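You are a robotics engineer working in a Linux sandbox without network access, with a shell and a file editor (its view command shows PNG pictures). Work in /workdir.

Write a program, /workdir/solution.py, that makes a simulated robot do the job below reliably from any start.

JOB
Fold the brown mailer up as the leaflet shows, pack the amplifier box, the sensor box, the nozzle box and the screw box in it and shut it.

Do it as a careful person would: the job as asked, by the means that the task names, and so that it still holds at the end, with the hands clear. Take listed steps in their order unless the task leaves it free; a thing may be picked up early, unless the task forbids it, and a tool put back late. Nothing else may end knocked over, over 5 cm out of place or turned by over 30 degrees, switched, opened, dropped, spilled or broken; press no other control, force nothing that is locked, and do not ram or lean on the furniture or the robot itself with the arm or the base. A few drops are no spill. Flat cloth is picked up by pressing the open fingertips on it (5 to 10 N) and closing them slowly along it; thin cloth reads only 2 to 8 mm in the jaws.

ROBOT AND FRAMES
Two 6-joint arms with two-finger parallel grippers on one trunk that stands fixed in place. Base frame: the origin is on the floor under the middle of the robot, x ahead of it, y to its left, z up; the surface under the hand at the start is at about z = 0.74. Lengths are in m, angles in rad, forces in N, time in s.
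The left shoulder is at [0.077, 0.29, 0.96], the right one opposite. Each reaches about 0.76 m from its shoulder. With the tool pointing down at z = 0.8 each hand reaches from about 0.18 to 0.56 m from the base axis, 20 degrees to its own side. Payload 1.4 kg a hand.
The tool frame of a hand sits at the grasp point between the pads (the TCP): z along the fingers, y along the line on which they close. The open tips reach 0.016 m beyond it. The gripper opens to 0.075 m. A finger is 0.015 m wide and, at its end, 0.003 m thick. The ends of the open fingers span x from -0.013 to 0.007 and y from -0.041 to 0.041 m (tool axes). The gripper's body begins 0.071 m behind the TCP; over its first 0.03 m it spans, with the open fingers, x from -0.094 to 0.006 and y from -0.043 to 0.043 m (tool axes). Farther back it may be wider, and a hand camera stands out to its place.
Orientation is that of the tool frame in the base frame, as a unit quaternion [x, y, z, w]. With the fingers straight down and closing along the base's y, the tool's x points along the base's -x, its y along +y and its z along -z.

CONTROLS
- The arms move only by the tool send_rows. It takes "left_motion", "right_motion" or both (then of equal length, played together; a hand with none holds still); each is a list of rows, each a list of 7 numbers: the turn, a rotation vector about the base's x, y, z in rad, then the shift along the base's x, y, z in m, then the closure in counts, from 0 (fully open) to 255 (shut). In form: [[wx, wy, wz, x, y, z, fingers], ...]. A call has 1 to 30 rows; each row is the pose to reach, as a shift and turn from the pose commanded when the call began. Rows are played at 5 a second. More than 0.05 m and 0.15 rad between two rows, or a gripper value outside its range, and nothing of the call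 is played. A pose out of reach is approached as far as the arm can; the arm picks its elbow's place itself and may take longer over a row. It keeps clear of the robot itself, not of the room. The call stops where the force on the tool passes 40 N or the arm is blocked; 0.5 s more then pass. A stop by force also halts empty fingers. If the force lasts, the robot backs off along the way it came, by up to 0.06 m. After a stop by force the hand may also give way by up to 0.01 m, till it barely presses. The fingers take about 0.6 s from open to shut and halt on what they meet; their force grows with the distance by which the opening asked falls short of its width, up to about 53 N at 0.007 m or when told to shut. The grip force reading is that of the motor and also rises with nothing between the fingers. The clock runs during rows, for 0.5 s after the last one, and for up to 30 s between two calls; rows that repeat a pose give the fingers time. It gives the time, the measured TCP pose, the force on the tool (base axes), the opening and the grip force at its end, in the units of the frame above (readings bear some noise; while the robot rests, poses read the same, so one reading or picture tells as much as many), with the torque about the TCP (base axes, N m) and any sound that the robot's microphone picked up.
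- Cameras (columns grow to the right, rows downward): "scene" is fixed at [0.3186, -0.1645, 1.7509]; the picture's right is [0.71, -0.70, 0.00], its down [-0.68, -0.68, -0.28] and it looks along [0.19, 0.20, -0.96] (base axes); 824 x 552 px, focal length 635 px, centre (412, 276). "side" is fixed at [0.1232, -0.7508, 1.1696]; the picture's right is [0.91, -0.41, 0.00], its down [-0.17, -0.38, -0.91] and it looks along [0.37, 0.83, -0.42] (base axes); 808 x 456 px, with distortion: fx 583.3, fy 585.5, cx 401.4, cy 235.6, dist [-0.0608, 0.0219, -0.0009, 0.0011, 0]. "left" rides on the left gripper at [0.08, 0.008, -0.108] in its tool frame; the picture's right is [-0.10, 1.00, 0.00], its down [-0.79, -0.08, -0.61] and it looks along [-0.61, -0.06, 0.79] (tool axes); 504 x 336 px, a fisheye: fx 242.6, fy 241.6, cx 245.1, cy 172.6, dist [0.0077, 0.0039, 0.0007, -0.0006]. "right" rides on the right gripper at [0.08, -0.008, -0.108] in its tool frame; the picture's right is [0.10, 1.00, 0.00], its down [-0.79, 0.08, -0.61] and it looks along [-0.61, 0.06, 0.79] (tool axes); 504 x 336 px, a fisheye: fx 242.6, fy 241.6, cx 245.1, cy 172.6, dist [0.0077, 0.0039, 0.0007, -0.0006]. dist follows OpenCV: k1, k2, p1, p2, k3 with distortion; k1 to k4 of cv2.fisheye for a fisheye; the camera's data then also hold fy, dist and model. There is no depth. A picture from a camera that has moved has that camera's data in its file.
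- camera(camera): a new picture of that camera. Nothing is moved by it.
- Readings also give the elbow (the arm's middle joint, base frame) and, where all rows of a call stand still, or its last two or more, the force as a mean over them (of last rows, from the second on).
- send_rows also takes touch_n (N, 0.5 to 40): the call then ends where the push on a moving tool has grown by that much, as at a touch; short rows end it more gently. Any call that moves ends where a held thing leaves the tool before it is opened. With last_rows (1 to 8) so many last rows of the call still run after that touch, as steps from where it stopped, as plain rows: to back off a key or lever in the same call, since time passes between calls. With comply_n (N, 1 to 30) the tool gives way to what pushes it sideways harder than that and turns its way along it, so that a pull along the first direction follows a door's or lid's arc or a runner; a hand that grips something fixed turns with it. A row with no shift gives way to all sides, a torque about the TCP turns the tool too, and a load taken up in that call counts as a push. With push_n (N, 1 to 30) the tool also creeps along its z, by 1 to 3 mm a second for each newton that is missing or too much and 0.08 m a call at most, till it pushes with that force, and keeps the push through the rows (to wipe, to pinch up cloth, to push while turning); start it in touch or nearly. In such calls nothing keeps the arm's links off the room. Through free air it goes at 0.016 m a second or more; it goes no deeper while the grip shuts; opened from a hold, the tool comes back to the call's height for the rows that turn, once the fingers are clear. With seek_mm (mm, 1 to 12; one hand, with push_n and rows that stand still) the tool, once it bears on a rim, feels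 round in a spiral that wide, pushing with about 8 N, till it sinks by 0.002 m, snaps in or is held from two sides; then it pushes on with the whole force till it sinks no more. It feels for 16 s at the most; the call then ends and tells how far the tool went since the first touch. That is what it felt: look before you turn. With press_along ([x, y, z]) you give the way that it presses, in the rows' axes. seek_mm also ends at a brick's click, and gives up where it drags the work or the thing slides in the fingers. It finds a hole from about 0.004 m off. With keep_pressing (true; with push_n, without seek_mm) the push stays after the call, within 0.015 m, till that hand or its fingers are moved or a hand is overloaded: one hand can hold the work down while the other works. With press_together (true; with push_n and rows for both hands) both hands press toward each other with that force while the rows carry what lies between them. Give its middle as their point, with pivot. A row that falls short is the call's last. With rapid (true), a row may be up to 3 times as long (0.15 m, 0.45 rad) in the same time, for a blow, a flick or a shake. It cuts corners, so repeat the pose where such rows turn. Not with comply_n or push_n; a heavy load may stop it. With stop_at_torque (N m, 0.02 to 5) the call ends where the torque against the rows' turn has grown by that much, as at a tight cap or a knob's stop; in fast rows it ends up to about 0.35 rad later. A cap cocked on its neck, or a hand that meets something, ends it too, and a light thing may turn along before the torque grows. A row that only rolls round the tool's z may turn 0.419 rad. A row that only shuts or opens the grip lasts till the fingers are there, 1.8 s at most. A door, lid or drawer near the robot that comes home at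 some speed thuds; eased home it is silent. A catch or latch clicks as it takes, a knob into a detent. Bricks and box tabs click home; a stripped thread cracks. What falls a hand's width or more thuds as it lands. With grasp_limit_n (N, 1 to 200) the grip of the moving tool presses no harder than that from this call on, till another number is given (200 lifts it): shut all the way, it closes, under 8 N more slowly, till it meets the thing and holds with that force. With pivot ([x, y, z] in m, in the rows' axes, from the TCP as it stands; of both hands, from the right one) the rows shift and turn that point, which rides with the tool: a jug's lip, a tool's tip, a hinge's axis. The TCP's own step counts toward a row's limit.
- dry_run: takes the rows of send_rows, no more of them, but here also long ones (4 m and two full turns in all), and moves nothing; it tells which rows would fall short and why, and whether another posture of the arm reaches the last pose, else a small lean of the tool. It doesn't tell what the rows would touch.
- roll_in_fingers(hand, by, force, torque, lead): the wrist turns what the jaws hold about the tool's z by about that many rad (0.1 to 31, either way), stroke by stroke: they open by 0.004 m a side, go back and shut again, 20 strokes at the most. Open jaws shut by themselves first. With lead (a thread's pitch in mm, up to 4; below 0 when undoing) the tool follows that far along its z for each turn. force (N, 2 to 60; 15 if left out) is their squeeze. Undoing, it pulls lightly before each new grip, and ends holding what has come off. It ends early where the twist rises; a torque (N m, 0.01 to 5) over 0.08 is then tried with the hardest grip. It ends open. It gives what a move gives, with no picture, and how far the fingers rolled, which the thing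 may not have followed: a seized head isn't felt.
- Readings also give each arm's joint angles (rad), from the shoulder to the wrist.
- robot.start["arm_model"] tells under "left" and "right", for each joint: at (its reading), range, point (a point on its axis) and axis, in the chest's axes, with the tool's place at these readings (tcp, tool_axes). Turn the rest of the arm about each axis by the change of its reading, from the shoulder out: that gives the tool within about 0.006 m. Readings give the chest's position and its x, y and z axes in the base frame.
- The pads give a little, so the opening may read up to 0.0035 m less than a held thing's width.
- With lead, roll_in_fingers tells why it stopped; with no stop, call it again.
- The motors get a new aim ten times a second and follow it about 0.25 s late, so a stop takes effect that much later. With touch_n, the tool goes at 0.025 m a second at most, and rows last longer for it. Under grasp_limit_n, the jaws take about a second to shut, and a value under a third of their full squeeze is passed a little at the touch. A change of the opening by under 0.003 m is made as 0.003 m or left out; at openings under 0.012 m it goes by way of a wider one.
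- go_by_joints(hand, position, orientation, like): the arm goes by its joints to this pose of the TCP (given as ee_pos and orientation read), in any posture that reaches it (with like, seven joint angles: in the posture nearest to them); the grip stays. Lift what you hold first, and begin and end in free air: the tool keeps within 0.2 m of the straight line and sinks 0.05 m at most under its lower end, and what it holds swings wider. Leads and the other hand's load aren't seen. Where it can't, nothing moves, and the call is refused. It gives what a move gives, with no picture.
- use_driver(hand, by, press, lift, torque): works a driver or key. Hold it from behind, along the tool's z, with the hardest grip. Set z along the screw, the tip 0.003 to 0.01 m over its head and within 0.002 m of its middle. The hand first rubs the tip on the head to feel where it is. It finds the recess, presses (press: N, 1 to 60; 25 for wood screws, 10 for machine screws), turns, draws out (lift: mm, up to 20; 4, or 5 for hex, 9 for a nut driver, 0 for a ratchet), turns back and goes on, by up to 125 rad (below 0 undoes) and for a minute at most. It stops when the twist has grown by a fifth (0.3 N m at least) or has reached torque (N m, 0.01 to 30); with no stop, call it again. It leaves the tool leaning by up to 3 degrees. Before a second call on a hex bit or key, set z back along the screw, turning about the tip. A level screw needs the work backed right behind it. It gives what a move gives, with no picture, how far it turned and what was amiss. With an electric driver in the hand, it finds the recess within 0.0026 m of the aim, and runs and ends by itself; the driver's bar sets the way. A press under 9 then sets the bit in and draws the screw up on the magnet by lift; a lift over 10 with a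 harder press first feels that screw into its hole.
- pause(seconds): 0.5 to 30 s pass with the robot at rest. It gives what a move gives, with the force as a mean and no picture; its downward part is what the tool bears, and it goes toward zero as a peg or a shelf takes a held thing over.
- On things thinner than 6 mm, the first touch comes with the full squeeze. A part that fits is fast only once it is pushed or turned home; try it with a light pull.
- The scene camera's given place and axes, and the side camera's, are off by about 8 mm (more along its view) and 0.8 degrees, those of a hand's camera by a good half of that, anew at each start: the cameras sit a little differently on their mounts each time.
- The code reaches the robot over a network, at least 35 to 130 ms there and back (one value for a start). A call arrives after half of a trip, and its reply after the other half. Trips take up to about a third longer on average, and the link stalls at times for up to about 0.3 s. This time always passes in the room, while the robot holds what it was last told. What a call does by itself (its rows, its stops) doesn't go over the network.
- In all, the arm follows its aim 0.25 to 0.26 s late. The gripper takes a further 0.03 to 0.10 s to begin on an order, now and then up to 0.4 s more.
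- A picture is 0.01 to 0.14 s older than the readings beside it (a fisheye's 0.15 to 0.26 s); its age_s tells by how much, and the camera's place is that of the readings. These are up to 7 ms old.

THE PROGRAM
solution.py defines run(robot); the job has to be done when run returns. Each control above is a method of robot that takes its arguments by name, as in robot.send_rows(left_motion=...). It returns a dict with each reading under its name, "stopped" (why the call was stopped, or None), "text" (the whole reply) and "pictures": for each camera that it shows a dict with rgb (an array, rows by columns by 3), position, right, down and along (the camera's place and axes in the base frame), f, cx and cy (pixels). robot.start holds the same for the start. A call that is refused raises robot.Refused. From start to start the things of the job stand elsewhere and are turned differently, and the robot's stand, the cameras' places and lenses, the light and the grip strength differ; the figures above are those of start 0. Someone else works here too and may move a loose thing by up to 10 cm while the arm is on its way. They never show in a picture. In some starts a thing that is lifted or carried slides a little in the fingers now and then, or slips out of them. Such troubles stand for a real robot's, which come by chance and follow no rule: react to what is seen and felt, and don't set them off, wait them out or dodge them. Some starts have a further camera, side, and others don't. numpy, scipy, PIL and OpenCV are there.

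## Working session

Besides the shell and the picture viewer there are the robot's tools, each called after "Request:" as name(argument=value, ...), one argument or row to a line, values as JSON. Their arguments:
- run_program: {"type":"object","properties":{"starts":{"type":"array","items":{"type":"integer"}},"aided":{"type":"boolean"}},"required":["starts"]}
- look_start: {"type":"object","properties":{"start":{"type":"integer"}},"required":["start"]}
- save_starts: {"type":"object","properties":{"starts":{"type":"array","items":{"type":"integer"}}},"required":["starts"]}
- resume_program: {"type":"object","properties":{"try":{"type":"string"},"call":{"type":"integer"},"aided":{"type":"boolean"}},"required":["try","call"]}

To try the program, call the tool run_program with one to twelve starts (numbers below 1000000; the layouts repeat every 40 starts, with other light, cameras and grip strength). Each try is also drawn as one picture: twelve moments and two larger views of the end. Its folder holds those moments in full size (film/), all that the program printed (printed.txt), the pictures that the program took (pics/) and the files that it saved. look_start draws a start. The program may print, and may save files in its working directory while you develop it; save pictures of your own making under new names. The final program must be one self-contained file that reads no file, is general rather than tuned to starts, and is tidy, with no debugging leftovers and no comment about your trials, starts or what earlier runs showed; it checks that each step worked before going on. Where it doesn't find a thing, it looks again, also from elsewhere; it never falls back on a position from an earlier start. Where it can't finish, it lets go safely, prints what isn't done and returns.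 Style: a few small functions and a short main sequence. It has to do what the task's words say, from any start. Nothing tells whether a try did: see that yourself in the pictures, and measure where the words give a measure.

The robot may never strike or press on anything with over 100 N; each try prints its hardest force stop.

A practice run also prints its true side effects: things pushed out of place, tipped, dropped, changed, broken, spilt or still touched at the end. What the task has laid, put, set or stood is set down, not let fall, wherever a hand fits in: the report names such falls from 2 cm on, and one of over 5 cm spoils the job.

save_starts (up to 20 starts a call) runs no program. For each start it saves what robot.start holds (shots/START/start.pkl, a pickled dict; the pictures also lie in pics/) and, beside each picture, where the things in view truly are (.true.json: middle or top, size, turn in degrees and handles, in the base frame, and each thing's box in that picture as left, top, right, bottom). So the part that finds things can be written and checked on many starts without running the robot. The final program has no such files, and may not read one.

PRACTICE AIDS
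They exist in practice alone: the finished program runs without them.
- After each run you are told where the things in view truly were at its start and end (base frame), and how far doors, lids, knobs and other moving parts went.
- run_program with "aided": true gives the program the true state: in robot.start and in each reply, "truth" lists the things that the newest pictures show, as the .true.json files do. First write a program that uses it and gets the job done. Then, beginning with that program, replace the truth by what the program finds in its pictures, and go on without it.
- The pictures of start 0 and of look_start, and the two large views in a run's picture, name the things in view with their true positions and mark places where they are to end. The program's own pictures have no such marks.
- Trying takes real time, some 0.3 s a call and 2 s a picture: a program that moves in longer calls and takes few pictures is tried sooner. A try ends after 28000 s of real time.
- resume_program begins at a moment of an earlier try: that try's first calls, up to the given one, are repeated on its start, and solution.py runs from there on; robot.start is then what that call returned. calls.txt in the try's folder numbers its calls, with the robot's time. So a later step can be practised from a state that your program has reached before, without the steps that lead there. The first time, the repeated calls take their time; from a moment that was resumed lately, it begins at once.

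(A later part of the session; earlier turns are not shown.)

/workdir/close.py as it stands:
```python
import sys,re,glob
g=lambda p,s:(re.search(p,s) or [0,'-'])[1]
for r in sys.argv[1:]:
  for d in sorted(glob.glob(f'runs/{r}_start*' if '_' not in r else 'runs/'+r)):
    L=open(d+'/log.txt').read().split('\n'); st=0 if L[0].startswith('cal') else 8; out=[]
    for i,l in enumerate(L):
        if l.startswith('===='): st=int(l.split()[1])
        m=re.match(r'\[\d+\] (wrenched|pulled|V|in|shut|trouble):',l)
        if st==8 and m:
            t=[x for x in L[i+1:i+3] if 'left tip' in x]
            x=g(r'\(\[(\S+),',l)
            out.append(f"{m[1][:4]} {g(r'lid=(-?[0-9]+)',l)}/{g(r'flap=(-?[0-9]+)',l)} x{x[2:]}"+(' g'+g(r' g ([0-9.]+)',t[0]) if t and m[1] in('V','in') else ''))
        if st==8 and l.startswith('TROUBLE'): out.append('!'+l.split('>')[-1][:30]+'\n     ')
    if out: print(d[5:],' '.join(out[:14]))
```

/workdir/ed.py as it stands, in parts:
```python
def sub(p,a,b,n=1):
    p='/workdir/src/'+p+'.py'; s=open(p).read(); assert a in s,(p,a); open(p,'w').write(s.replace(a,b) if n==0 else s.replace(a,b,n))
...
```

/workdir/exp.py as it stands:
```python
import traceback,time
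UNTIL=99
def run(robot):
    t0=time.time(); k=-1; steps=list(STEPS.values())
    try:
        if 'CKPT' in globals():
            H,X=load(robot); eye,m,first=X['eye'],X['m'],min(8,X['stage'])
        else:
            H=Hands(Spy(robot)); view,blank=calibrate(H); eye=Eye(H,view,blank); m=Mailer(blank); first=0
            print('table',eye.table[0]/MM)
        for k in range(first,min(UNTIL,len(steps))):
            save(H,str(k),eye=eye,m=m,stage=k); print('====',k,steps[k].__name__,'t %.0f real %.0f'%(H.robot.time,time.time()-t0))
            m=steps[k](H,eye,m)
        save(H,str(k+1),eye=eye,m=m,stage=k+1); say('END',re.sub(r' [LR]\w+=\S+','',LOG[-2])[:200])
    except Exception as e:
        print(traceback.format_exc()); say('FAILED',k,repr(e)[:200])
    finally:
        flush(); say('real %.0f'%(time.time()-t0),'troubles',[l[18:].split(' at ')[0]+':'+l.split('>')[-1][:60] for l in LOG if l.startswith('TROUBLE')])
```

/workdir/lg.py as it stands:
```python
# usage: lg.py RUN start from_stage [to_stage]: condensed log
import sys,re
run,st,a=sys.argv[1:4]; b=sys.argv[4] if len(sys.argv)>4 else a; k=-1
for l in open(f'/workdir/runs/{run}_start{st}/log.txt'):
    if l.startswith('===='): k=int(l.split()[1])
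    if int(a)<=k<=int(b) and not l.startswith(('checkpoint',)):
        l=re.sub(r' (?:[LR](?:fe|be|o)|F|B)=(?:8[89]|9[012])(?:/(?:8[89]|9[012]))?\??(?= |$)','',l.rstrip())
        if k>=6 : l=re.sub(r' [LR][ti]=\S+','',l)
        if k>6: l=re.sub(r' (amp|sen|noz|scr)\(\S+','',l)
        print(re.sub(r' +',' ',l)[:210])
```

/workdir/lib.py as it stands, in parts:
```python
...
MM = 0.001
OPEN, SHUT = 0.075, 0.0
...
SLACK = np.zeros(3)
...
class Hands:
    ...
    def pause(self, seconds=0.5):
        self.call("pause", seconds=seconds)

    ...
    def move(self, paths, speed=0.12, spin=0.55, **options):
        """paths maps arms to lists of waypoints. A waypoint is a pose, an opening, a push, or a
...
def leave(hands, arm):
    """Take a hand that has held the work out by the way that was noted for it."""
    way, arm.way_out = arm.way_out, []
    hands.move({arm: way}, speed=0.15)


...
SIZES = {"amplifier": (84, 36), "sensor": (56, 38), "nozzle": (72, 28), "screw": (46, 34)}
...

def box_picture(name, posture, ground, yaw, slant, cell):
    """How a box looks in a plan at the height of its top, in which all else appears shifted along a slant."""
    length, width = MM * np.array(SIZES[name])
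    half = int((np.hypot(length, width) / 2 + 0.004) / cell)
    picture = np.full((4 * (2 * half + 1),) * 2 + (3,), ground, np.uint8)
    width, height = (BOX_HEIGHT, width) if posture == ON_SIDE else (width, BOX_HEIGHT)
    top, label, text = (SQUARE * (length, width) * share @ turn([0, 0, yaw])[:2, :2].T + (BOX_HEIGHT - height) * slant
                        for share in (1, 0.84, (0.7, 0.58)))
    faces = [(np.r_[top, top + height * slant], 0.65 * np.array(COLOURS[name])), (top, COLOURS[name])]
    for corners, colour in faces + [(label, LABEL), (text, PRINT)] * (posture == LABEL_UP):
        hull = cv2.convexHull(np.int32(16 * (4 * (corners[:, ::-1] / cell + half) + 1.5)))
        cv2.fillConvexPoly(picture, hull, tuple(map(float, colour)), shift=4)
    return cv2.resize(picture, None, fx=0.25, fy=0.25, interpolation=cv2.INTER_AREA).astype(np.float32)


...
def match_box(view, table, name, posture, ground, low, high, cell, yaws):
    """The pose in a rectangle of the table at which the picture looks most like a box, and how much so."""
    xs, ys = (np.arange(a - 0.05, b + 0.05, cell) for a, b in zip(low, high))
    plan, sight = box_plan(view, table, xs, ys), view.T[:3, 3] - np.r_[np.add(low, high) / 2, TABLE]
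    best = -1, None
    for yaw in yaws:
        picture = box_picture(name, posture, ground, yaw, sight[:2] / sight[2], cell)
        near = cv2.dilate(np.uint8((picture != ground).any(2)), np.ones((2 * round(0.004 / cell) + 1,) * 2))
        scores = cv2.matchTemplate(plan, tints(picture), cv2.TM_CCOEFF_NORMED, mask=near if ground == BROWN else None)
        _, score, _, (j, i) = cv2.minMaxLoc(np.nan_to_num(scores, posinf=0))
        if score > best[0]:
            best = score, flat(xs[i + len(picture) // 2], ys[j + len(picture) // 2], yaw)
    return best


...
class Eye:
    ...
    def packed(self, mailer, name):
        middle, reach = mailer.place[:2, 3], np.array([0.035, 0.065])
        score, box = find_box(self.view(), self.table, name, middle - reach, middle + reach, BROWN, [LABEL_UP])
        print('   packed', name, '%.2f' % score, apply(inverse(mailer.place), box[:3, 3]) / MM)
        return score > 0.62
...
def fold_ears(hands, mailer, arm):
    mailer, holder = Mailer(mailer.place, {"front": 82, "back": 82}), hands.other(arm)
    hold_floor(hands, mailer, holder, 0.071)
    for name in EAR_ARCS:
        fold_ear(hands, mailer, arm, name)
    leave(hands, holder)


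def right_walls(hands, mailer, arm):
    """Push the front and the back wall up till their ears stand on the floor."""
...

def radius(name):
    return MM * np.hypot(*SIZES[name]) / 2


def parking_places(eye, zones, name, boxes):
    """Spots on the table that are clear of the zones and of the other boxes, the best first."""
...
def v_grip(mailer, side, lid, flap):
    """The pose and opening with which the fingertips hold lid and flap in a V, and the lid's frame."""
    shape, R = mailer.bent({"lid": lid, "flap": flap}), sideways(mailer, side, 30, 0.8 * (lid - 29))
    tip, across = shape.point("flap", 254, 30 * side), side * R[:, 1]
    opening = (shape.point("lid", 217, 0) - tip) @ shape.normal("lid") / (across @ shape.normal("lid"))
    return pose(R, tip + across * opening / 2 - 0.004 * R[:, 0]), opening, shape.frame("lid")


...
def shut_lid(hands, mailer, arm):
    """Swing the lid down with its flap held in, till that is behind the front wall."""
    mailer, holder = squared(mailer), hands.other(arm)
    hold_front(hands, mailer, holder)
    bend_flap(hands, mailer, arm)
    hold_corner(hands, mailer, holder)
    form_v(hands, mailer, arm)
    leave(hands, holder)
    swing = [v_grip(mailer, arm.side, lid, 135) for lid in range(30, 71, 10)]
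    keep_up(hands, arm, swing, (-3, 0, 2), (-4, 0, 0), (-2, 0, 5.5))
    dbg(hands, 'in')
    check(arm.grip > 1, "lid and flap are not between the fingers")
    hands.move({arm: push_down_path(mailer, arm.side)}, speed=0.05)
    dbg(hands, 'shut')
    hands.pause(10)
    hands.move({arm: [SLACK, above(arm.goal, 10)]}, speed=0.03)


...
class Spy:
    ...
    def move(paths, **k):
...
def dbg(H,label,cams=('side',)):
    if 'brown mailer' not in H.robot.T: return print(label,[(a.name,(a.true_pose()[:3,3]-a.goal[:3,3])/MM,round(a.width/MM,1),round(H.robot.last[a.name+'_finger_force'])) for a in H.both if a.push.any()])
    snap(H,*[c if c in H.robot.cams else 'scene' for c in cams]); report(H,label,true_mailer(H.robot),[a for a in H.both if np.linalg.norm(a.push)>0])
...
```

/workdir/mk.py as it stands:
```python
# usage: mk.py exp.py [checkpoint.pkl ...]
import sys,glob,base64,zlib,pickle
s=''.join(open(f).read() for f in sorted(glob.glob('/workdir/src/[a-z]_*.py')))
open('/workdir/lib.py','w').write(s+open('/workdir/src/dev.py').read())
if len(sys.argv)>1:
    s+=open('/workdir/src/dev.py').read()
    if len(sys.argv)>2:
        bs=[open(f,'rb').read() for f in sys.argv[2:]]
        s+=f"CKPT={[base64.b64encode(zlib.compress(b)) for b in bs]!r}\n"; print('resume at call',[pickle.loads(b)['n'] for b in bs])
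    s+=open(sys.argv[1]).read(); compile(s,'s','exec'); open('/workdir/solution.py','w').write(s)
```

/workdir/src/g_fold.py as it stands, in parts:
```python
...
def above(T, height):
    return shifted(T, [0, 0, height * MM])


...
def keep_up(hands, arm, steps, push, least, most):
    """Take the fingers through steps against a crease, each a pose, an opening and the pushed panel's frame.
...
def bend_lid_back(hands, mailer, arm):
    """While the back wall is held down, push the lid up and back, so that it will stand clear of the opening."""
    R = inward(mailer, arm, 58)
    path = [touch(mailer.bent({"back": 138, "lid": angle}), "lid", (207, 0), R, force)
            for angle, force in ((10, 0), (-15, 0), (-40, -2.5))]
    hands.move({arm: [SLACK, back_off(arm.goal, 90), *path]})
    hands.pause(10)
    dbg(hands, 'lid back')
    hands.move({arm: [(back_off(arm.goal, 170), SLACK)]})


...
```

```bash
cd /workdir && cat src/b_arm.py && grep -n "def keep_up" -A28 src/g_fold.py && cat t31.py
```

```text
# ---------------------------------------------------------------- arms

JOINTS = [0, 1, 3, 4, 5, 6]
ELBOW, LEAST_BEND = 2, 0.38
STIFFNESS = np.array([78.0, 75, 65, 11, 11, 10])
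SLACK = np.zeros(3)
OUT_OF_REACH = "out of reach"
TO_TIP = pose(p=[0, 0, TIP])
FINGERTIPS, PALM = np.zeros(3), MM * np.array([6, 0, -87])
CUBE = np.array(list(product((-1, 1), repeat=3)))
HAND = [MM * np.array([(x, side * y, z) for x, y, z in corners for side in (1, -1)]) for corners in (
    [(-10, 45, 4), (10, 45, 4), (-105, 55, -65), (15, 55, -65), (-105, 55, -130), (15, 55, -130)],
    [(0, 28, -105), (108, 28, -105), (0, 28, -165), (108, 28, -165)],
    [(x, 60, z) for x in (-125, 35) for z in (-120, -225)])]


class Arm:
    """One arm: its kinematics, what is known of its errors, and what it was last told."""

    def __init__(self, name, start):
        model, chest = start["arm_model"][name], np.array(start["chest position"])
        self.name, self.side = name, SIDES[name]
        self.home = np.array(model["at"])[JOINTS]
        self.limits = np.array(model["range"])[JOINTS]
        self.limits[ELBOW, 0] = LEAST_BEND
        self.points = np.array(model["point"])[JOINTS] + chest
        self.axes = np.array([unit(model["axis"][j]) for j in JOINTS])
        self.tool = pose(square(np.transpose(model["tool_axes"])), model["tcp"] + chest) @ TO_TIP
        self.offset, self.base = np.zeros(6), np.eye(4)
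        self.friction = np.radians([0.2, 0.78, 0.45, 0.4, 0.45, 0.35])
        self.mount = self.lens = None
        self.lost, self.lapsed, self.bearing, self.way_out = True, False, FINGERTIPS, []
        self.read(start)
        self.opening = self.width
        self.rebase()

    def read(self, reply):
        n = self.name
        self.reading = pose(Rotation.from_quat(reply[n + "_orientation"]).as_matrix(),
                            reply[n + "_ee_pos"]) @ TO_TIP
        self.joints = self.invert(self.reading, np.array(reply[n + "_joint angles"])[JOINTS], -np.inf, np.inf)[0]
        self.width, self.grip = reply[n + "_gripper_width"], reply[n + "_finger_force"]
        self.force = np.array(reply.get(n + "_mean force", reply[n + "_force"]))

    def rebase(self):
        """Take the place where the arm is for the one it was told to go to."""
        self.aim, self.lead, self.push = self.reading, np.zeros(6), SLACK
        self.goal_joints = self.joints + self.offset
        self.goal = self.true_pose()

    def state(self):
        return self.goal, self.opening, self.push

    def chain(self, q):
        """The tips' pose, and each joint's axis and a point on it."""
        R, t, axes, points = np.eye(3), np.zeros(3), [], []
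        for axis, point, angle in zip(self.axes, self.points, q - self.home):
            axes.append(R @ axis)
            points.append(R @ point + t)
            r = turn(axis * angle)
            t, R = t + R @ (point - r @ point), R @ r
        return pose(R, t) @ self.tool, np.array(axes), np.array(points)

    def forward(self, q):
        return self.base @ self.chain(q)[0]

    def true_pose(self):
        return self.forward(self.joints + self.offset)

    def solids(self):
        """Convex bodies that hold the arm as it stands."""
        tips, _, points = self.chain(self.joints + self.offset)
        joints = points[1:5, None] + 0.045 * CUBE
        links = [np.r_[a, b] for a, b in zip(joints, joints[1:])]
        return [apply(self.base, solid) for solid in links + [apply(tips, part) for part in HAND]]

    def solve(self, T, *seeds):
        """Joint angles for a true pose, and by how much they miss it."""
        low, high = (self.limits + self.offset[:, None] + [0.02, -0.02]).T
        best = None, np.inf
        for q in seeds or (self.goal_joints, self.home):
            if best[1] > MM:
                found = self.invert(inverse(self.base) @ T, q, low, high)
                best = found if found[1] < 0.8 * best[1] else best
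        return best

    def invert(self, T, q, low, high):
        for _ in range(40):
            now, axes, points = self.chain(q)
            error = np.r_[T[:3, 3] - now[:3, 3], 0.1 * turn_of(T[:3, :3] @ now[:3, :3].T)]
            if np.linalg.norm(error) < 5e-5:
                break
            J = np.r_[np.cross(axes, now[:3, 3] - points).T, 0.1 * axes.T]
            for _ in range(2):
                step = J.T @ np.linalg.solve(J @ J.T + 2e-5 * np.eye(6), error)
                J = J * ~(((q <= low) & (step < 0)) | ((q >= high) & (step > 0)))
            new = np.clip(q + step * min(1, 0.4 / (np.abs(step).max() + 1e-9)), low, high)
            if np.abs(new - q).max() < 1e-4:
                break
            q = new
        return q, np.linalg.norm(error)

    def order(self, q, push=SLACK):
        """The pose to command so that the soft joints come to q and the tips push as asked."""
        self.lead = np.clip(self.lead + 3 * (q - self.goal_joints), -self.friction, self.friction)
        self.goal_joints, self.push = q, push
        tips, axes, points = self.chain(q)
        told = q - self.offset + self.lead + np.cross(axes, apply(tips, self.bearing) - points) @ push / STIFFNESS
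        return self.chain(np.clip(told, *(self.limits + [0.004, -0.004]).T))[0]


def row_between(start, T, opening):
    shift = (T @ inverse(TO_TIP))[:3, 3] - (start @ inverse(TO_TIP))[:3, 3]
    counts = np.clip(255 * (1 - opening / OPEN), 0, 255)
    return [*map(float, turn_of(T[:3, :3] @ start[:3, :3].T)), *map(float, shift), float(counts)]


class Hands:
    """Moves both arms along paths of true poses."""

    def __init__(self, robot):
        self.robot = robot
        self.left, self.right = (Arm(name, robot.start) for name in SIDES)
        self.both = self.left, self.right
        self.clicks = 0

    def other(self, arm):
        return self.right if arm is self.left else self.left

    def call(self, control, **arguments):
        try:
            reply = getattr(self.robot, control)(**arguments)
        except self.robot.Refused as refusal:
            raise Failed(str(refusal)) from refusal
        for arm in self.both:
            arm.read(reply)
        self.clicks += reply["text"].count("click")
        return reply

    def pause(self, seconds=0.5):
        self.call("pause", seconds=seconds)

    def picture(self, name):
        return self.robot.camera(camera=name)["pictures"][name]

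    def jump(self, arm, T):
        """Go to a pose by the joints; this also makes the commanded pose known."""
        q, _ = arm.solve(T)
        aim = arm.order(q)
        tcp = aim @ inverse(TO_TIP)
        reply = self.call("go_by_joints", hand=arm.name, position=tcp[:3, 3].tolist(),
                          orientation=Rotation.from_matrix(tcp[:3, :3]).as_quat().tolist(),
                          like=np.insert(q - arm.offset, 2, 0).tolist())
        arm.aim, arm.goal, arm.lost = aim, T, bool(reply["stopped"])
        if arm.lost:
            arm.rebase()
            raise Stopped(reply["stopped"])

    def travel(self, paths, speed=0.2, **options):
        """Move briskly through free air, by the joints where the straight way is barred.
        An arm whose commanded pose was lost at a stop gets it anew."""
        ends = {arm: reduce(waypoint, path, arm.state()) for arm, path in paths.items()}
        try:
            self.move(paths, speed=speed, spin=0.7, **options)
        except OutOfReach:
            for arm, (T, _, _) in ends.items():
                self.jump(arm, T)
            self.move({arm: [end] for arm, end in ends.items()}, **options)
        for arm in paths:
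            if arm.lost:
                self.jump(arm, arm.goal)

    def move(self, paths, speed=0.12, spin=0.55, **options):
        """paths maps arms to lists of waypoints. A waypoint is a pose, an opening, a push, or a
        tuple of such; what it leaves out stays. The arms pass their waypoints together."""
        steps = {arm: [] for arm in paths}
        last = {arm: arm.state() for arm in paths}
        for i in range(max(map(len, paths.values()))):
            ahead, count = {}, 1
            for arm, path in paths.items():
                ahead[arm] = waypoint(last[arm], path[i]) if i < len(path) else last[arm]
                (A, a, f), (B, b, g) = last[arm], ahead[arm]
                distance, angle = gap(A, B)
                count = max(count, 5 * distance / speed, 5 * angle / spin, abs(b - a) / 0.02,
                            np.linalg.norm(g - f) / 4)
            count = int(np.ceil(count - 1e-6))
            for arm in paths:
                (A, a, f), (B, b, g) = last[arm], ahead[arm]
                steps[arm] += [(between(A, B, t), a + (b - a) * t, f + (g - f) * t)
                               for t in np.arange(1, count + 1) / count]
            last = ahead
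        self.play(steps, **options)

    def play(self, steps, carrying=False, **options):
        """Send the steps as rows. An idle arm that lost its push at a stop gets it back. A mere jolt
        stops a hand that presses down hard, so the rows go on after two such stops."""
        rows = [{arm: (arm.order(arm.solve(T)[0], push), opening) for arm, (T, opening, push) in zip(steps, step)}
                for step in zip(*steps.values())]
        for arm in steps:
            arm.goal, arm.lapsed = steps[arm][-1][0], False
        jolts = 0
        while rows:
            held = {arm: (arm.order(arm.goal_joints, arm.push), arm.opening) for arm in self.both if arm.lapsed}
            rows = [held | row for row in rows]
            rows = short_rows([{arm: (arm.aim, arm.opening) for arm in rows[0]}] + rows)
            batch = rows[:30]
            reply = self.call("send_rows", **options, **{
                arm.name + "_motion": [row_between(arm.aim, *row[arm]) for row in batch] for arm in batch[0]})
            stopped, short = reply["stopped"], reply["text"].partition(OUT_OF_REACH)[2]
            row = re.search(r"row (\d+)", stopped or short)
            done = min(int(row[1]), len(batch)) if row else len(batch)
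            for arm, (aim, opening) in batch[done - 1].items():
                arm.aim, arm.opening, arm.lapsed = aim, opening, False
            for arm in self.both:
                if stopped or f"{arm.name} hand {OUT_OF_REACH}" in reply["text"]:
                    arm.aim, arm.lost, arm.lapsed = arm.reading, True, arm not in steps and arm.push.any()
            jolted = stopped and any(f"{arm.name} hand" in stopped and arm.push[2] < -10 for arm in self.both)
            jolts += bool(jolted)
            harmless = not stopped or jolted and jolts <= 2 or "left the tool" in stopped and not carrying
            if shortfall(short) > 0.015 or not harmless:
                for arm in steps:
                    if arm.aim is arm.reading:
                        arm.rebase()
                    else:
                        arm.goal = arm.true_pose()
                raise Stopped(stopped) if stopped else OutOfReach("a pose is out of reach")
            rows = rows[done:] or rows[-1:] * bool(stopped)


def shortfall(text):
    miss = re.search(r"short by ([\d.]+) m and ([\d.]+) rad", text)
    return float(miss[1]) + 0.1 * float(miss[2]) if miss else np.inf if text else 0


def short_rows(rows):
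    """The rows after the first, with more put in where the steps are too long."""
    out = []
    for last, row in zip(rows, rows[1:]):
        parts = max(int(np.ceil(max(d / 0.042, a / 0.14, 1e-6))) for d, a in (gap(last[arm][0], row[arm][0]) for arm in row))
        out += [{arm: (between(last[arm][0], T, k / parts), opening) for arm, (T, opening) in row.items()}
                for k in range(1, parts + 1)]
    return out


def waypoint(last, item):
    state = list(last)
    for part in item if isinstance(item, tuple) else (item,):
        state[(1, 2, 0)[np.ndim(part)]] = part
    return tuple(state)


58:def keep_up(hands, arm, steps, push, least, most):
59-    """Take the fingers through steps against a crease, each a pose, an opening and the pushed panel's frame.
60-    The joints are soft, so the push, counted in that frame, is adjusted till the fingers keep up."""
61-    for T, opening, frame in steps:
62-        for _ in range(4):
63-            hands.move({arm: [(T, opening, along(frame, *push))]}, speed=0.07)
64-            lag = (T - arm.true_pose())[:3, 3] @ frame[:3, :3]
65-            print('   keep', np.array(push), lag / MM)
66-            push, before = np.clip(push + 180 * lag, least, most), push
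67-            if np.linalg.norm(push - before) < 1:
68-                break
69-        check(lag[2] < 0.015, "the card does not give way")
70-
71-
72-def tip_in(mailer, arm):
73-    """Where the fingertips are in the mailer's frame, in mm."""
74-    return apply(inverse(mailer.place), arm.true_pose()[:3, 3]) / MM
75-
76-
77-def check_pinch(arm):
78-    check(0.001 < arm.width < 0.006, "the card is not between the fingers")
79-
80-
81-def press_path(T, push):
82-    return [(above(T, 70), SHUT), *landing(T), push]
83-
84-
85-def drag(hands, points, places, force=7):
86-    """Press each hand's shut fingers on a point of the mailer and take it through these places."""
from lib import *
import pickle,json,glob,time,sys
def pic(f):
    j=json.load(open(f[:-4]+'.json')); j['rgb']=cv2.imread(f)[...,::-1].copy(); return j
d='114_start27'
ck=pickle.load(open(f'runs/{d}/ck_6.pkl','rb')); e=ck['extra']['eye']; A=ck['arms'][1]
fs=sorted(glob.glob(f'runs/{d}/pics/*.png'))[-14:]; say([f.split('/')[-1] for f in fs])
ims=[]
for f in fs:
    if 'right' in f or '498' in f:
        v=View(pic(f),e['T'] if 'scene' in f else None); low,high=e['table']; c=np.array([0.576,-0.308])
        r=[find_box(v,e['table'],'screw',c-0.02,c+0.02,GREY,[p]) for p in POSTURES]
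        say(f[-14:],*['%.2f %s %.0f'%(s,np.int32(b[:2,3]/MM),np.degrees(yaw_of(b))) for s,b in r])
        im=v.rgb[...,::-1]
        if 'scene' in f: u,w=np.int32(v.project(np.r_[c,TABLE])); im=im[w-40:w+40,u-60:u+60]
        ims.append(cv2.resize(im,(600,400),interpolation=cv2.INTER_CUBIC))
cv2.imwrite('v/m.png',np.hstack(ims[-3:]))
```

View /workdir/v/m.png

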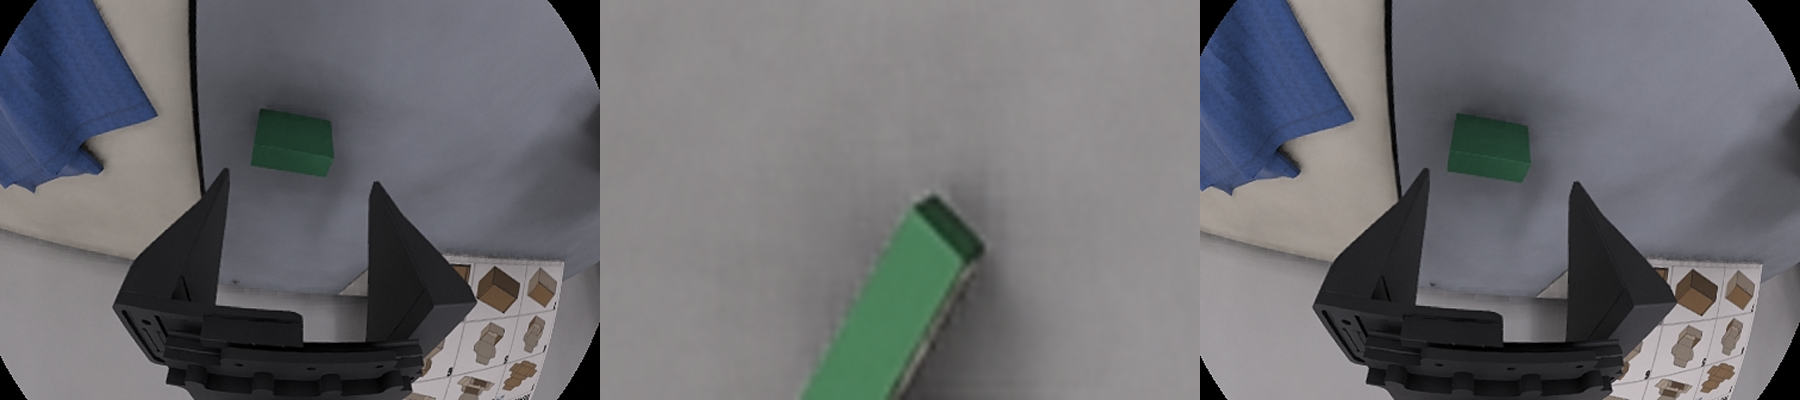

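```bash
cd /workdir && sed -n 1,75p src/d_calib.py && python3 lg.py 114 28 8 | grep -v keep | cut -c1-220 | head -70
```

```text
# ---------------------------------------------------------------- calibration

APEX = np.array([0.0045, 0.0025, 0.0])
ERROR_SIZES = np.repeat([0.008, 0.012, 0.045, 0.003, 0.014, 0.005, 0.001], [1, 2, 3, 3, 2, 3, 3])
# The hand's yaw, lean and its bearing, then its place from the blank's middle in mm.
LOOKS = [(75, 50, -90, 20, 260, 130), (60, 60, -90, -50, 240, 110), (85, 55, -60, -10, 180, 90),
         (70, 55, -60, -120, 60, 90), (50, 25, -30, -60, -80, 140), (55, 20, 0, 60, -60, 90),
         (75, 5, 90, 100, -60, 80), (-45, 20, 0, -110, -80, 140), (-90, 25, 0, 30, 120, 110),
         (-90, 25, -150, -10, 130, 100), (-45, 55, -90, 30, 110, 180), (-40, 20, -30, 80, 140, 90),
         (-30, 10, 60, 100, 190, 180), (-65, 50, -30, -80, 240, 170)]


def rest_pose(arm):
    return pose(attitude(), [0.16, 0.5 * arm.side, 0.95])


def park(hands, *arms):
    """Lift the hands and take them aside, out of the cameras' way."""
    arms = arms or hands.both
    hands.travel({arm: [at_least(arm.goal, 0.18), rest_pose(arm)] for arm in arms})


def leave(hands, arm):
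    """Take a hand that has held the work out by the way that was noted for it."""
    way, arm.way_out = arm.way_out, []
    hands.move({arm: way}, speed=0.15)


def draw_back(hands):
    """Let go and take the hands out of the work along their fingers, the one that holds it down last."""
    for arm in sorted(hands.both, key=lambda arm: len(arm.way_out)):
        arm.bearing = FINGERTIPS
        if arm.way_out:
            with suppress(Stopped):
                leave(hands, arm)
        elif arm.goal[2, 3] < TABLE + 0.3 and gap(arm.goal, rest_pose(arm))[0] > 0.1:
            opening = min(OPEN, arm.width + 0.02 * (arm.opening < arm.width - MM))
            for step in ((SLACK, opening), above(back_off(arm.goal, 70), 15)):
                with suppress(Stopped):
                    hands.move({arm: [step]}, grasp_limit_n=200)


def attempt(hands, step, *arguments):
    """Do a step and take the hands aside. Returns whether it went through."""
    try:
        step(hands, *arguments)
    except Failed as trouble:
        print('TROUBLE', step, repr(trouble)[:150])
        dbg(hands, 'trouble', ('scene',))
        draw_back(hands)
        return False
    finally:
        park(hands)
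    return True


def find_apex(views, guess):
    """The pixel of a fingertip's point, which stays dark in all of a hand's pictures."""
    grey = np.median([v.grey for v in views], 0)
    column, row = np.int32(guess)
    patch = cv2.resize(grey[row - 16:row + 20, column - 16:column + 16], None, fx=8, fy=8,
                       interpolation=cv2.INTER_CUBIC)
    dark = patch < (np.percentile(patch, 4) + np.percentile(patch, 70)) / 2
    _, labels, stats, _ = cv2.connectedComponentsWithStats(np.uint8(dark))
    rows, columns = np.nonzero(labels == 1 + stats[1:, cv2.CC_STAT_AREA].argmax())
    top = rows < rows.min() + 12
    return np.array([column - 16 + (columns[top].mean() + 0.5) / 8, row - 16 + rows.min() / 8])


def fit_lens(views, nominal):
    """The hand camera's true pose on the hand, from where it sees the open fingertips."""
    tips = np.array([APEX * [1, s, 1] + [0, s * OPEN / 2, 0] for s in (-1, 1)])
    seen = np.array([find_apex(views, p) for p in views[0].project(tips, nominal)])
    fit = least_squares(lambda x: np.r_[(views[0].project(tips, nudge(nominal, x)) - seen).ravel() / 0.3,
                                        x[:3] / 0.004, x[3:] / 0.003], np.zeros(6))
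==== 8 shut t 1073 real 1898
[404] wrenched: Lw=93 lid=-39 flap=102 Rw=95 | ([0.394, -0.012, 0.741], 6.0, 0)
 left tip [118.3 39.7 143.4] goal [114.6 35.9 144.6] F [0.6 1.5 5.7] w 2.2 g 54.8 rot 0.3
 right tip [-52.5 -47.7 44. ] goal [-50.2 -45.5 47. ] F [ 2.7 -1. 16.1] w 2.4 g 59.1 rot 0.8
[409] pulled: Lw=93 lid=27 flap=78 Rw=95 | ([0.393, -0.012, 0.741], 6.0, 0)
 left tip [ 25.6 37.6 145.8] goal [ 39.4 32.6 156.1] F [-8. 3.3 2.3] w 73.0 g 1.0 rot 3.5
 right tip [-50.6 -62.9 53.3] goal [-49.1 -62.6 55. ] F [ 1.5 0.9 12.4] w 1.9 g 59.2 rot 0.3
[420] V: Lw=93 lid=16 flap=144 Rw=95 | ([0.393, -0.013, 0.742], 6.0, 0)
 left tip [ 20.9 37.3 116.8] goal [ 20.2 30.1 123.5] F [ 6.6 -1.5 1.6] w 32.4 g 3.5 rot 2.1
 right tip [-50.7 -62. 53.3] goal [-49. -61.6 55. ] F [ 0.6 -0.8 12.8] w 1.9 g 58.3 rot 0.4
 STOP 427 send_rows stopped in row 1 (left hand): the held thing left the tool; the commanded p
[432] in: Lw=93 lid=46 flap=147 Rw=95 | ([0.378, -0.018, 0.741], 8.0, 0)
 left tip [ 9.7 34.4 77.3] goal [ 5. 33.2 72.7] F [-0.5 1.7 10.1] w 34.8 g 3.8 rot 1.3
[434] shut: Lw=93 lid=14 flap=121 Rw=95 | ([0.372, -0.021, 0.741], 9.0, 0)
 left tip [16.8 36.6 90.1] goal [-13.6 39.9 68.5] F [-1.8 2.8 22.4] w 60.7 g 3.3 rot 7.9
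[440] SEE q0.87 [284.5 118.9] 24.0 err [2.5 3.9] -0.0 lid=90/10 flap=90/87 Lw=90/92 Rw=90/95?
[444] SEE-left q0.96 [281.4 115.8] 23.6 err [-0.6 0.8] -0.4 lid=10/10 flap=58/87 Lw=90/92 Rw=90/95
 TXT 447 ["left hand out of reach, approached as far as the arm can: row 7 (row 7: the arm would meet the robot's body; short by 0.005 m and 0.035 rad)"]
 TXT 448 ["left hand out of reach, approached as far as the arm can: row 1 (row 1: the arm would meet the robot's body; short by 0.014 m and 0.105 rad)"]
TROUBLE <function shut_lid at 0x7fa372a7f100> Failed('it found no way there; nothing moved')
[450] trouble: Lw=92? lid=11 flap=87 Rw=95 | ([0.28, 0.113, 0.741], 23.0, 0)
 right tip [-52.7 -49.2 44.6] goal [-51.2 -46.5 47. ] F [ 0.9 0.7 14.9] w 2.4 g 58.5 rot 0.8
[456] SEE q0.91 [281.4 115.8] 22.4 err [1.4 2.8] -0.6 lid=90/11 flap=90/87 Lw=90/92 Rw=90/95?
[460] SEE-left q0.94 [280. 113.5] 21.8 err [-0. 0.5] -1.2 lid=10/11 flap=90/87 Lw=90/92 Rw=90/95
 TXT 463 ["left hand out of reach, approached as far as the arm can: row 7 (row 7: the arm would meet the robot's body; short by 0.009 m and 0.052 rad)"]
 TXT 464 ["left hand out of reach, approached as far as the arm can: row 1 (row 1: the arm would meet the robot's body; short by 0.015 m and 0.122 rad)"]
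TROUBLE <function shut_lid at 0x7fa372a7f100> Failed('it found no way there; nothing moved')
[466] trouble: Lw=92? lid=11 flap=87 Rw=95 | ([0.277, 0.111, 0.741], 21.0, 0)
 right tip [-51.7 -51. 43.3] goal [-49.6 -47.5 47. ] F [ 1.6 0.3 15.1] w 2.4 g 58.9 rot 0.8
[472] SEE q0.91 [279.8 114.3] 21.3 err [2.8 3.3] 0.3 lid=90/11 flap=90/87 Lw=90/92 Rw=90/95?
[476] SEE-left q0.94 [278. 111.7] 20.3 err [1. 0.7] -0.7 lid=11/11 flap=89/87 Lw=90/92 Rw=90/95
 TXT 480 ["left hand out of reach, approached as far as the arm can: row 7 (row 7: the arm would meet the robot's body; short by 0.01 m and 0.07 rad)"]
TROUBLE <function shut_lid at 0x7fa372a7f100> Failed('it found no way there; nothing moved')
[482] trouble: Lw=92? lid=11 flap=87 Rw=95 | ([0.276, 0.11, 0.741], 20.0, 0)
 right tip [-53.1 -50.2 43.8] goal [-51.3 -47.3 47. ] F [ 2.2 -0.3 15. ] w 2.4 g 59.0 rot 0.9
[488] SEE q0.91 [278.2 113.1] 20.1 err [2.2 3.1] 0.1 lid=90/11 flap=90/87 Lw=90/92 Rw=90/95?
[492] SEE-left q0.93 [276.1 110.1] 19.2 err [0.1 0.1] -0.8 lid=11/11 flap=89/87 Lw=90/92 Rw=90/95
Traceback (most recent call last):
 File "solution.py", line 2032, in run
 m=steps[k](H,eye,m)
 File "solution.py", line 1888, in shut
 mailer = work(hands, eye, mailer, shut_lid, [hands.left], shapes, from_side=True, tolerance=22)
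 File "solution.py", line 1788, in work
 raise Failed("it does not stay folded")
<run_path>.Failed: it does not stay folded
```

```bash
cd /workdir && cat > e1.py <<'E'
from ed import *
sub('i_pack','''def radius(name):
    return MM * np.hypot(*SIZES[name]) / 2


''','')
sub('f_look','''def box_picture(name,''','''def radius(name):
    return MM * np.hypot(*SIZES[name]) / 2


def box_picture(name,''')
sub('f_look','''    half = int((np.hypot(length, width) / 2 + 0.004) / cell)
''','''    half = int((radius(name) + 0.004) / cell)
''')
sub('f_look','''    xs, ys = (np.arange(a - 0.05, b + 0.05, cell) for a, b in zip(low, high))
''','''    border = radius(name) + 0.005
    xs, ys = (np.arange(a - border, b + border, cell) for a, b in zip(low, high))
''')
sub('f_look','np.array([0.035, 0.065])','np.array([0.04, 0.07])')
sub('j_close','''    leave(hands, holder)
    swing = [v_grip(mailer, arm.side, lid, 135) for lid in range(30, 71, 10)]
    keep_up(hands, arm, swing, (-3, 0, 2), (-4, 0, 0), (-2, 0, 5.5))
''','''    swing = [v_grip(mailer, arm.side, lid, 135) for lid in range(30, 71, 10)]
    keep_up(hands, arm, swing[:3], (-3, 0, 2), (-4, 0, 0), (-2, 0, 5.5))
    dbg(hands, 'half')
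    leave(hands, holder)
    dbg(hands, 'left')
    keep_up(hands, arm, swing[3:], (-3, 0, 3), (-4, 0, 0), (-2.5, 0, 5.5))
''')
sub('j_close','''    hands.pause(10)
    hands.move({arm: [SLACK, above(arm.goal, 10)]}, speed=0.03)
''','''    hands.pause(10)
    hands.move({arm: [SLACK, above(arm.goal, 10)]}, speed=0.03)
    hands.move({arm: [OPEN, above(arm.goal, 100)]})
''')
E
python3 e1.py && python3 mk.py && python3 t31.py; grep -n "def keep_up" -B3 -A3 src/g_fold.py | head -5; python3 lg.py 114 28 8 | sed -n 8,40p | cut -c1-200
```

```text
['482_scene.png', '483_scene.png', '484_scene.png', '487_left.png', '491_right.png', '492_scene.png', '496_scene.png', '497_scene.png', '498_scene.png', '501_left.png', '505_right.png', '506_scene.png', '510_scene.png', '511_scene.png']
/491_right.png 0.55 [ 603 -306] 92 0.76 [ 582 -308] 88 0.75 [ 589 -307] 93
/498_scene.png 0.22 [ 564 -314] 8 0.61 [ 582 -315] 84 0.50 [ 583 -316] 66
/505_right.png 0.53 [ 603 -306] 93 0.76 [ 582 -309] 90 0.76 [ 590 -307] 93
55-    hands.move({arm: path[1:] for arm, path in paths.items()}, speed=speed)
56-
57-
58:def keep_up(hands, arm, steps, push, least, most):
59-    """Take the fingers through steps against a crease, each a pose, an opening and the pushed panel's frame.
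 keep [-4 0 0] [ -0.7 -7.4 -10.2]
 keep [-4.1 0. -1.8] [-0.5 -7.8 -8.7]
 keep [-4.2 0. -3. ] [ 0. -8.2 -7.1]
 keep [-4.2 0. -3. ] [-7.7 -8. -0.4]
 keep [-5.6 0. -3. ] [-5.7 -8.3 0.9]
 keep [-6.6 0. -2.8] [-4.5 -8.4 1.5]
 keep [-7.4 0. -2.6] [11.7 -7.5 16.9]
 keep [-5.3 0. 0.5] [10.9 -5.6 12. ]
 keep [-3.4 0. 2.6] [ 9.8 -6.5 6.7]
 keep [-1.6 0. 3.8] [ 6.5 -7.3 -1.9]
[420] V: Lw=93 lid=16 flap=144 Rw=95 | ([0.393, -0.013, 0.742], 6.0, 0)
 left tip [ 20.9 37.3 116.8] goal [ 20.2 30.1 123.5] F [ 6.6 -1.5 1.6] w 32.4 g 3.5 rot 2.1
 right tip [-50.7 -62. 53.3] goal [-49. -61.6 55. ] F [ 0.6 -0.8 12.8] w 1.9 g 58.3 rot 0.4
 keep [-3 0 2] [ 6.5 -6.6 1. ]
 keep [-2. 0. 2.2] [ 6.2 -6. 0.1]
 keep [-2. 0. 2.2] [ 4.6 -5.9 3. ]
 keep [-2. 0. 2.7] [ 4.2 -4.4 9.2]
 STOP 427 send_rows stopped in row 1 (left hand): the held thing left the tool; the commanded p
 keep [-2. 0. 4.4] [ 2.8 -2.7 7.2]
 keep [-2. 0. 5.5] [ 2.5 -2.9 5.7]
 keep [-2. 0. 5.5] [ 3.2 -2.1 4. ]
 keep [-2. 0. 5.5] [ 2.8 -1.3 5.9]
[432] in: Lw=93 lid=46 flap=147 Rw=95 | ([0.378, -0.018, 0.741], 8.0, 0)
 left tip [ 9.7 34.4 77.3] goal [ 5. 33.2 72.7] F [-0.5 1.7 10.1] w 34.8 g 3.8 rot 1.3
[434] shut: Lw=93 lid=14 flap=121 Rw=95 | ([0.372, -0.021, 0.741], 9.0, 0)
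 left tip [16.8 36.6 90.1] goal [-13.6 39.9 68.5] F [-1.8 2.8 22.4] w 60.7 g 3.3 rot 7.9
[440] SEE q0.87 [284.5 118.9] 24.0 err [2.5 3.9] -0.0 lid=90/10 flap=90/87 Lw=90/92 Rw=90/95?
[444] SEE-left q0.96 [281.4 115.8] 23.6 err [-0.6 0.8] -0.4 lid=10/10 flap=58/87 Lw=90/92 Rw=90/95
 TXT 447 ["left hand out of reach, approached as far as the arm can: row 7 (row 7: the arm would meet the robot's body; short by 0.005 m and 0.035 rad)"]
 TXT 448 ["left hand out of reach, approached as far as the arm can: row 1 (row 1: the arm would meet the robot's body; short by 0.014 m and 0.105 rad)"]
TROUBLE <function shut_lid at 0x7fa372a7f100> Failed('it found no way there; nothing moved')
[450] trouble: Lw=92? lid=11 flap=87 Rw=95 | ([0.28, 0.113, 0.741], 23.0, 0)
 right tip [-52.7 -49.2 44.6] goal [-51.2 -46.5 47. ] F [ 0.9 0.7 14.9] w 2.4 g 58.5 rot 0.8
```

```bash
cd /workdir && python3 mk.py exp.py runs/114_start28/ck_8.pkl; python3 close.py 114 | cut -c1-260
```

```text
resume at call [399]
114_start11 wren -41/103 x42 pull 30/67 x418 V 20/144 x422 g2.5 in 62/143 x418 g3.0 shut 91/93 x409
114_start16 wren -41/104 x392 pull 22/84 x389 V 14/142 x389 g2.0 in 60/143 x387 g3.0 shut 91/92 x381
114_start18 wren -41/104 x411 pull 24/87 x408 V 21/141 x409 g1.9 in 70/139 x409 g2.8 shut 91/91 x402
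114_start24 wren -41/103 x41 pull 24/85 x409 V 18/136 x409 g1.3 in 63/140 x409 g3.5 shut 92/89 x402
114_start25 wren -41/104 x409 pull 23/86 x407 V 21/136 x407 g1.7 in 64/139 x413 g3.4 shut 92/88 x4
114_start26 wren -40/103 x414 pull 24/84 x413 V 15/143 x412 g3.4 in 61/144 x409 g3.5 shut 92/94 x403
114_start28 wren -39/102 x394 pull 27/78 x393 V 16/144 x393 g3.5 in 46/147 x378 g3.8 shut 14/121 x372 ! Failed('it found no way there
      trou 11/87 x28 ! Failed('it found no way there
      trou 11/87 x277 ! Failed('it found no way there
      trou 11/87 x276
114_start29 wren -41/104 x411 pull 23/86 x409 V 17/143 x409 g2.2 in 64/143 x409 g2.6 shut 91/92 x402
114_start3 wren -40/103 x402 pull 24/82 x399 V 15/143 x399 g3.6 in 61/145 x397 g3.7 shut 92/95 x389
114_start7 wren -38/101 x418 pull 25/80 x417 V 15/142 x416 g2.9 in 64/141 x414 g3.1 shut 91/92 x407
114_start9 wren -41/103 x422 pull 23/86 x419 V 15/140 x419 g1.2 in 63/142 x419 g3.5 shut 91/91 x413
```

Request:
resume_program(
  try="114_start28",
  call=399,
  aided=true,
)

```text
start 28: the program ran to its end; ended at 1360 s after 47 calls; force stops 2, the hardest at 43 N; side effects: none; picture: runs/115_start28/film.png
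truly, at the start (base frame, m): brown mailer middle [0.319, -0.032, 0.741], turned -62.0 degrees; amplifier box middle [0.336, 0.305, 0.749], turned 147.0 degrees; brown mailer inside top [0.322, -0.03, 0.743], turned -62.0 degrees; sensor box middle [0.576, 0.179, 0.749], turned 153.0 degrees; nozzle box middle [0.569, -0.157, 0.749], turned 106.0 degrees; screw box middle [0.519, -0.302, 0.749], turned -109.0 degrees; brown mailer left back ear middle [0.338, 0.107, 0.741], turned to 0.0 degrees (shut 90.0, open 0.0); brown mailer left outer wall middle [0.261, 0.077, 0.741], turned to -0.0 degrees (shut 90.0, open 0.0); brown mailer left wall top middle [0.246, 0.105, 0.741], turned to 0.0 degrees (shut 90.0, open 0.0); brown mailer left inner wall middle [0.231, 0.133, 0.741], turned to 0.0 degrees (shut 90.0, open 0.0); brown mailer left lid wing middle [0.416, 0.137, 0.741], turned to 0.0 degrees (shut 90.0, open 0.0); brown mailer back wall middle [0.392, 0.007, 0.741], turned to -0.0 degrees (shut 90.0, open 0.0); brown mailer left front ear middle [0.193, 0.031, 0.741], turned to -0.0 degrees (shut 90.0, open 0.0); brown mailer lid middle [0.464, 0.046, 0.741], turned to -0.0 degrees (shut 90.0, open 0.0); brown mailer front wall middle [0.246, -0.07, 0.741], turned to 0.0 degrees (shut 90.0, open 0.0); brown mailer right front ear middle [0.3, -0.17, 0.741], turned to -0.0 degrees (shut 90.0, open 0.0)
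truly, at the end (base frame, m): brown mailer middle [0.473, 0.027, 0.741], turned -120.0 degrees; amplifier box middle [0.522, 0.346, 0.749], turned -179.0 degrees; brown mailer inside top [0.477, 0.025, 0.743], turned -120.0 degrees; sensor box middle [0.576, 0.267, 0.749], turned 154.0 degrees; nozzle box middle [0.617, -0.271, 0.749], turned -179.0 degrees; screw box middle [0.558, -0.35, 0.749], turned -90.0 degrees; blue t-shirt middle [0.428, -0.652, 0.73], its own corners (two of the hem, then the upper outer ends) [[0.505, -0.468, 0.722], [0.577, -0.543, 0.722], [0.404, -0.652, 0.733], [0.458, -0.668, 0.729]], the middle of its top edge [0.634, -0.765, 0.732], 29% lying open
truly, parts that move: brown mailer left back ear turns from 90 (shut) to 0 (open) degrees: 0 at the start, -78.4 to 149 on the way, 82.6 at the end; brown mailer left outer wall turns from 90 (shut) to 0 (open) degrees: -0 at the start, -0 to 28.5 on the way, 8.1 at the end; brown mailer left wall top turns from 90 (shut) to 0 (open) degrees: 0 at the start, -0.1 to 0.5 on the way, 0.5 at the end; brown mailer left inner wall turns from 90 (shut) to 0 (open) degrees: 0 at the start, -0.1 to 0.2 on the way, 0.2 at the end; brown mailer left lid wing turns from 90 (shut) to 0 (open) degrees: 0 at the start, -1 to 0 on the way, -0.1 at the end; brown mailer back wall turns from 90 (shut) to 0 (open) degrees: -0 at the start, -0.1 to 162.4 on the way, 72.6 at the end; brown mailer left front ear turns from 90 (shut) to 0 (open) degrees: -0 at the start, -77.5 to 152.6 on the way, 90.1 at the end; brown mailer lid turns from 90 (shut) to 0 (open) degrees: -0 at the start, -47.7 to 16.5 on the way, -26.1 at the end
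FAILED 8 Failed('the mailer does not look as it should')
real 660 troubles ["shut_lid: Failed('the card is not between the fingers')", "shut_lid: Failed('the card is not between the fingers')", "shut_lid: Failed('the card is not between the fingers')"]
```

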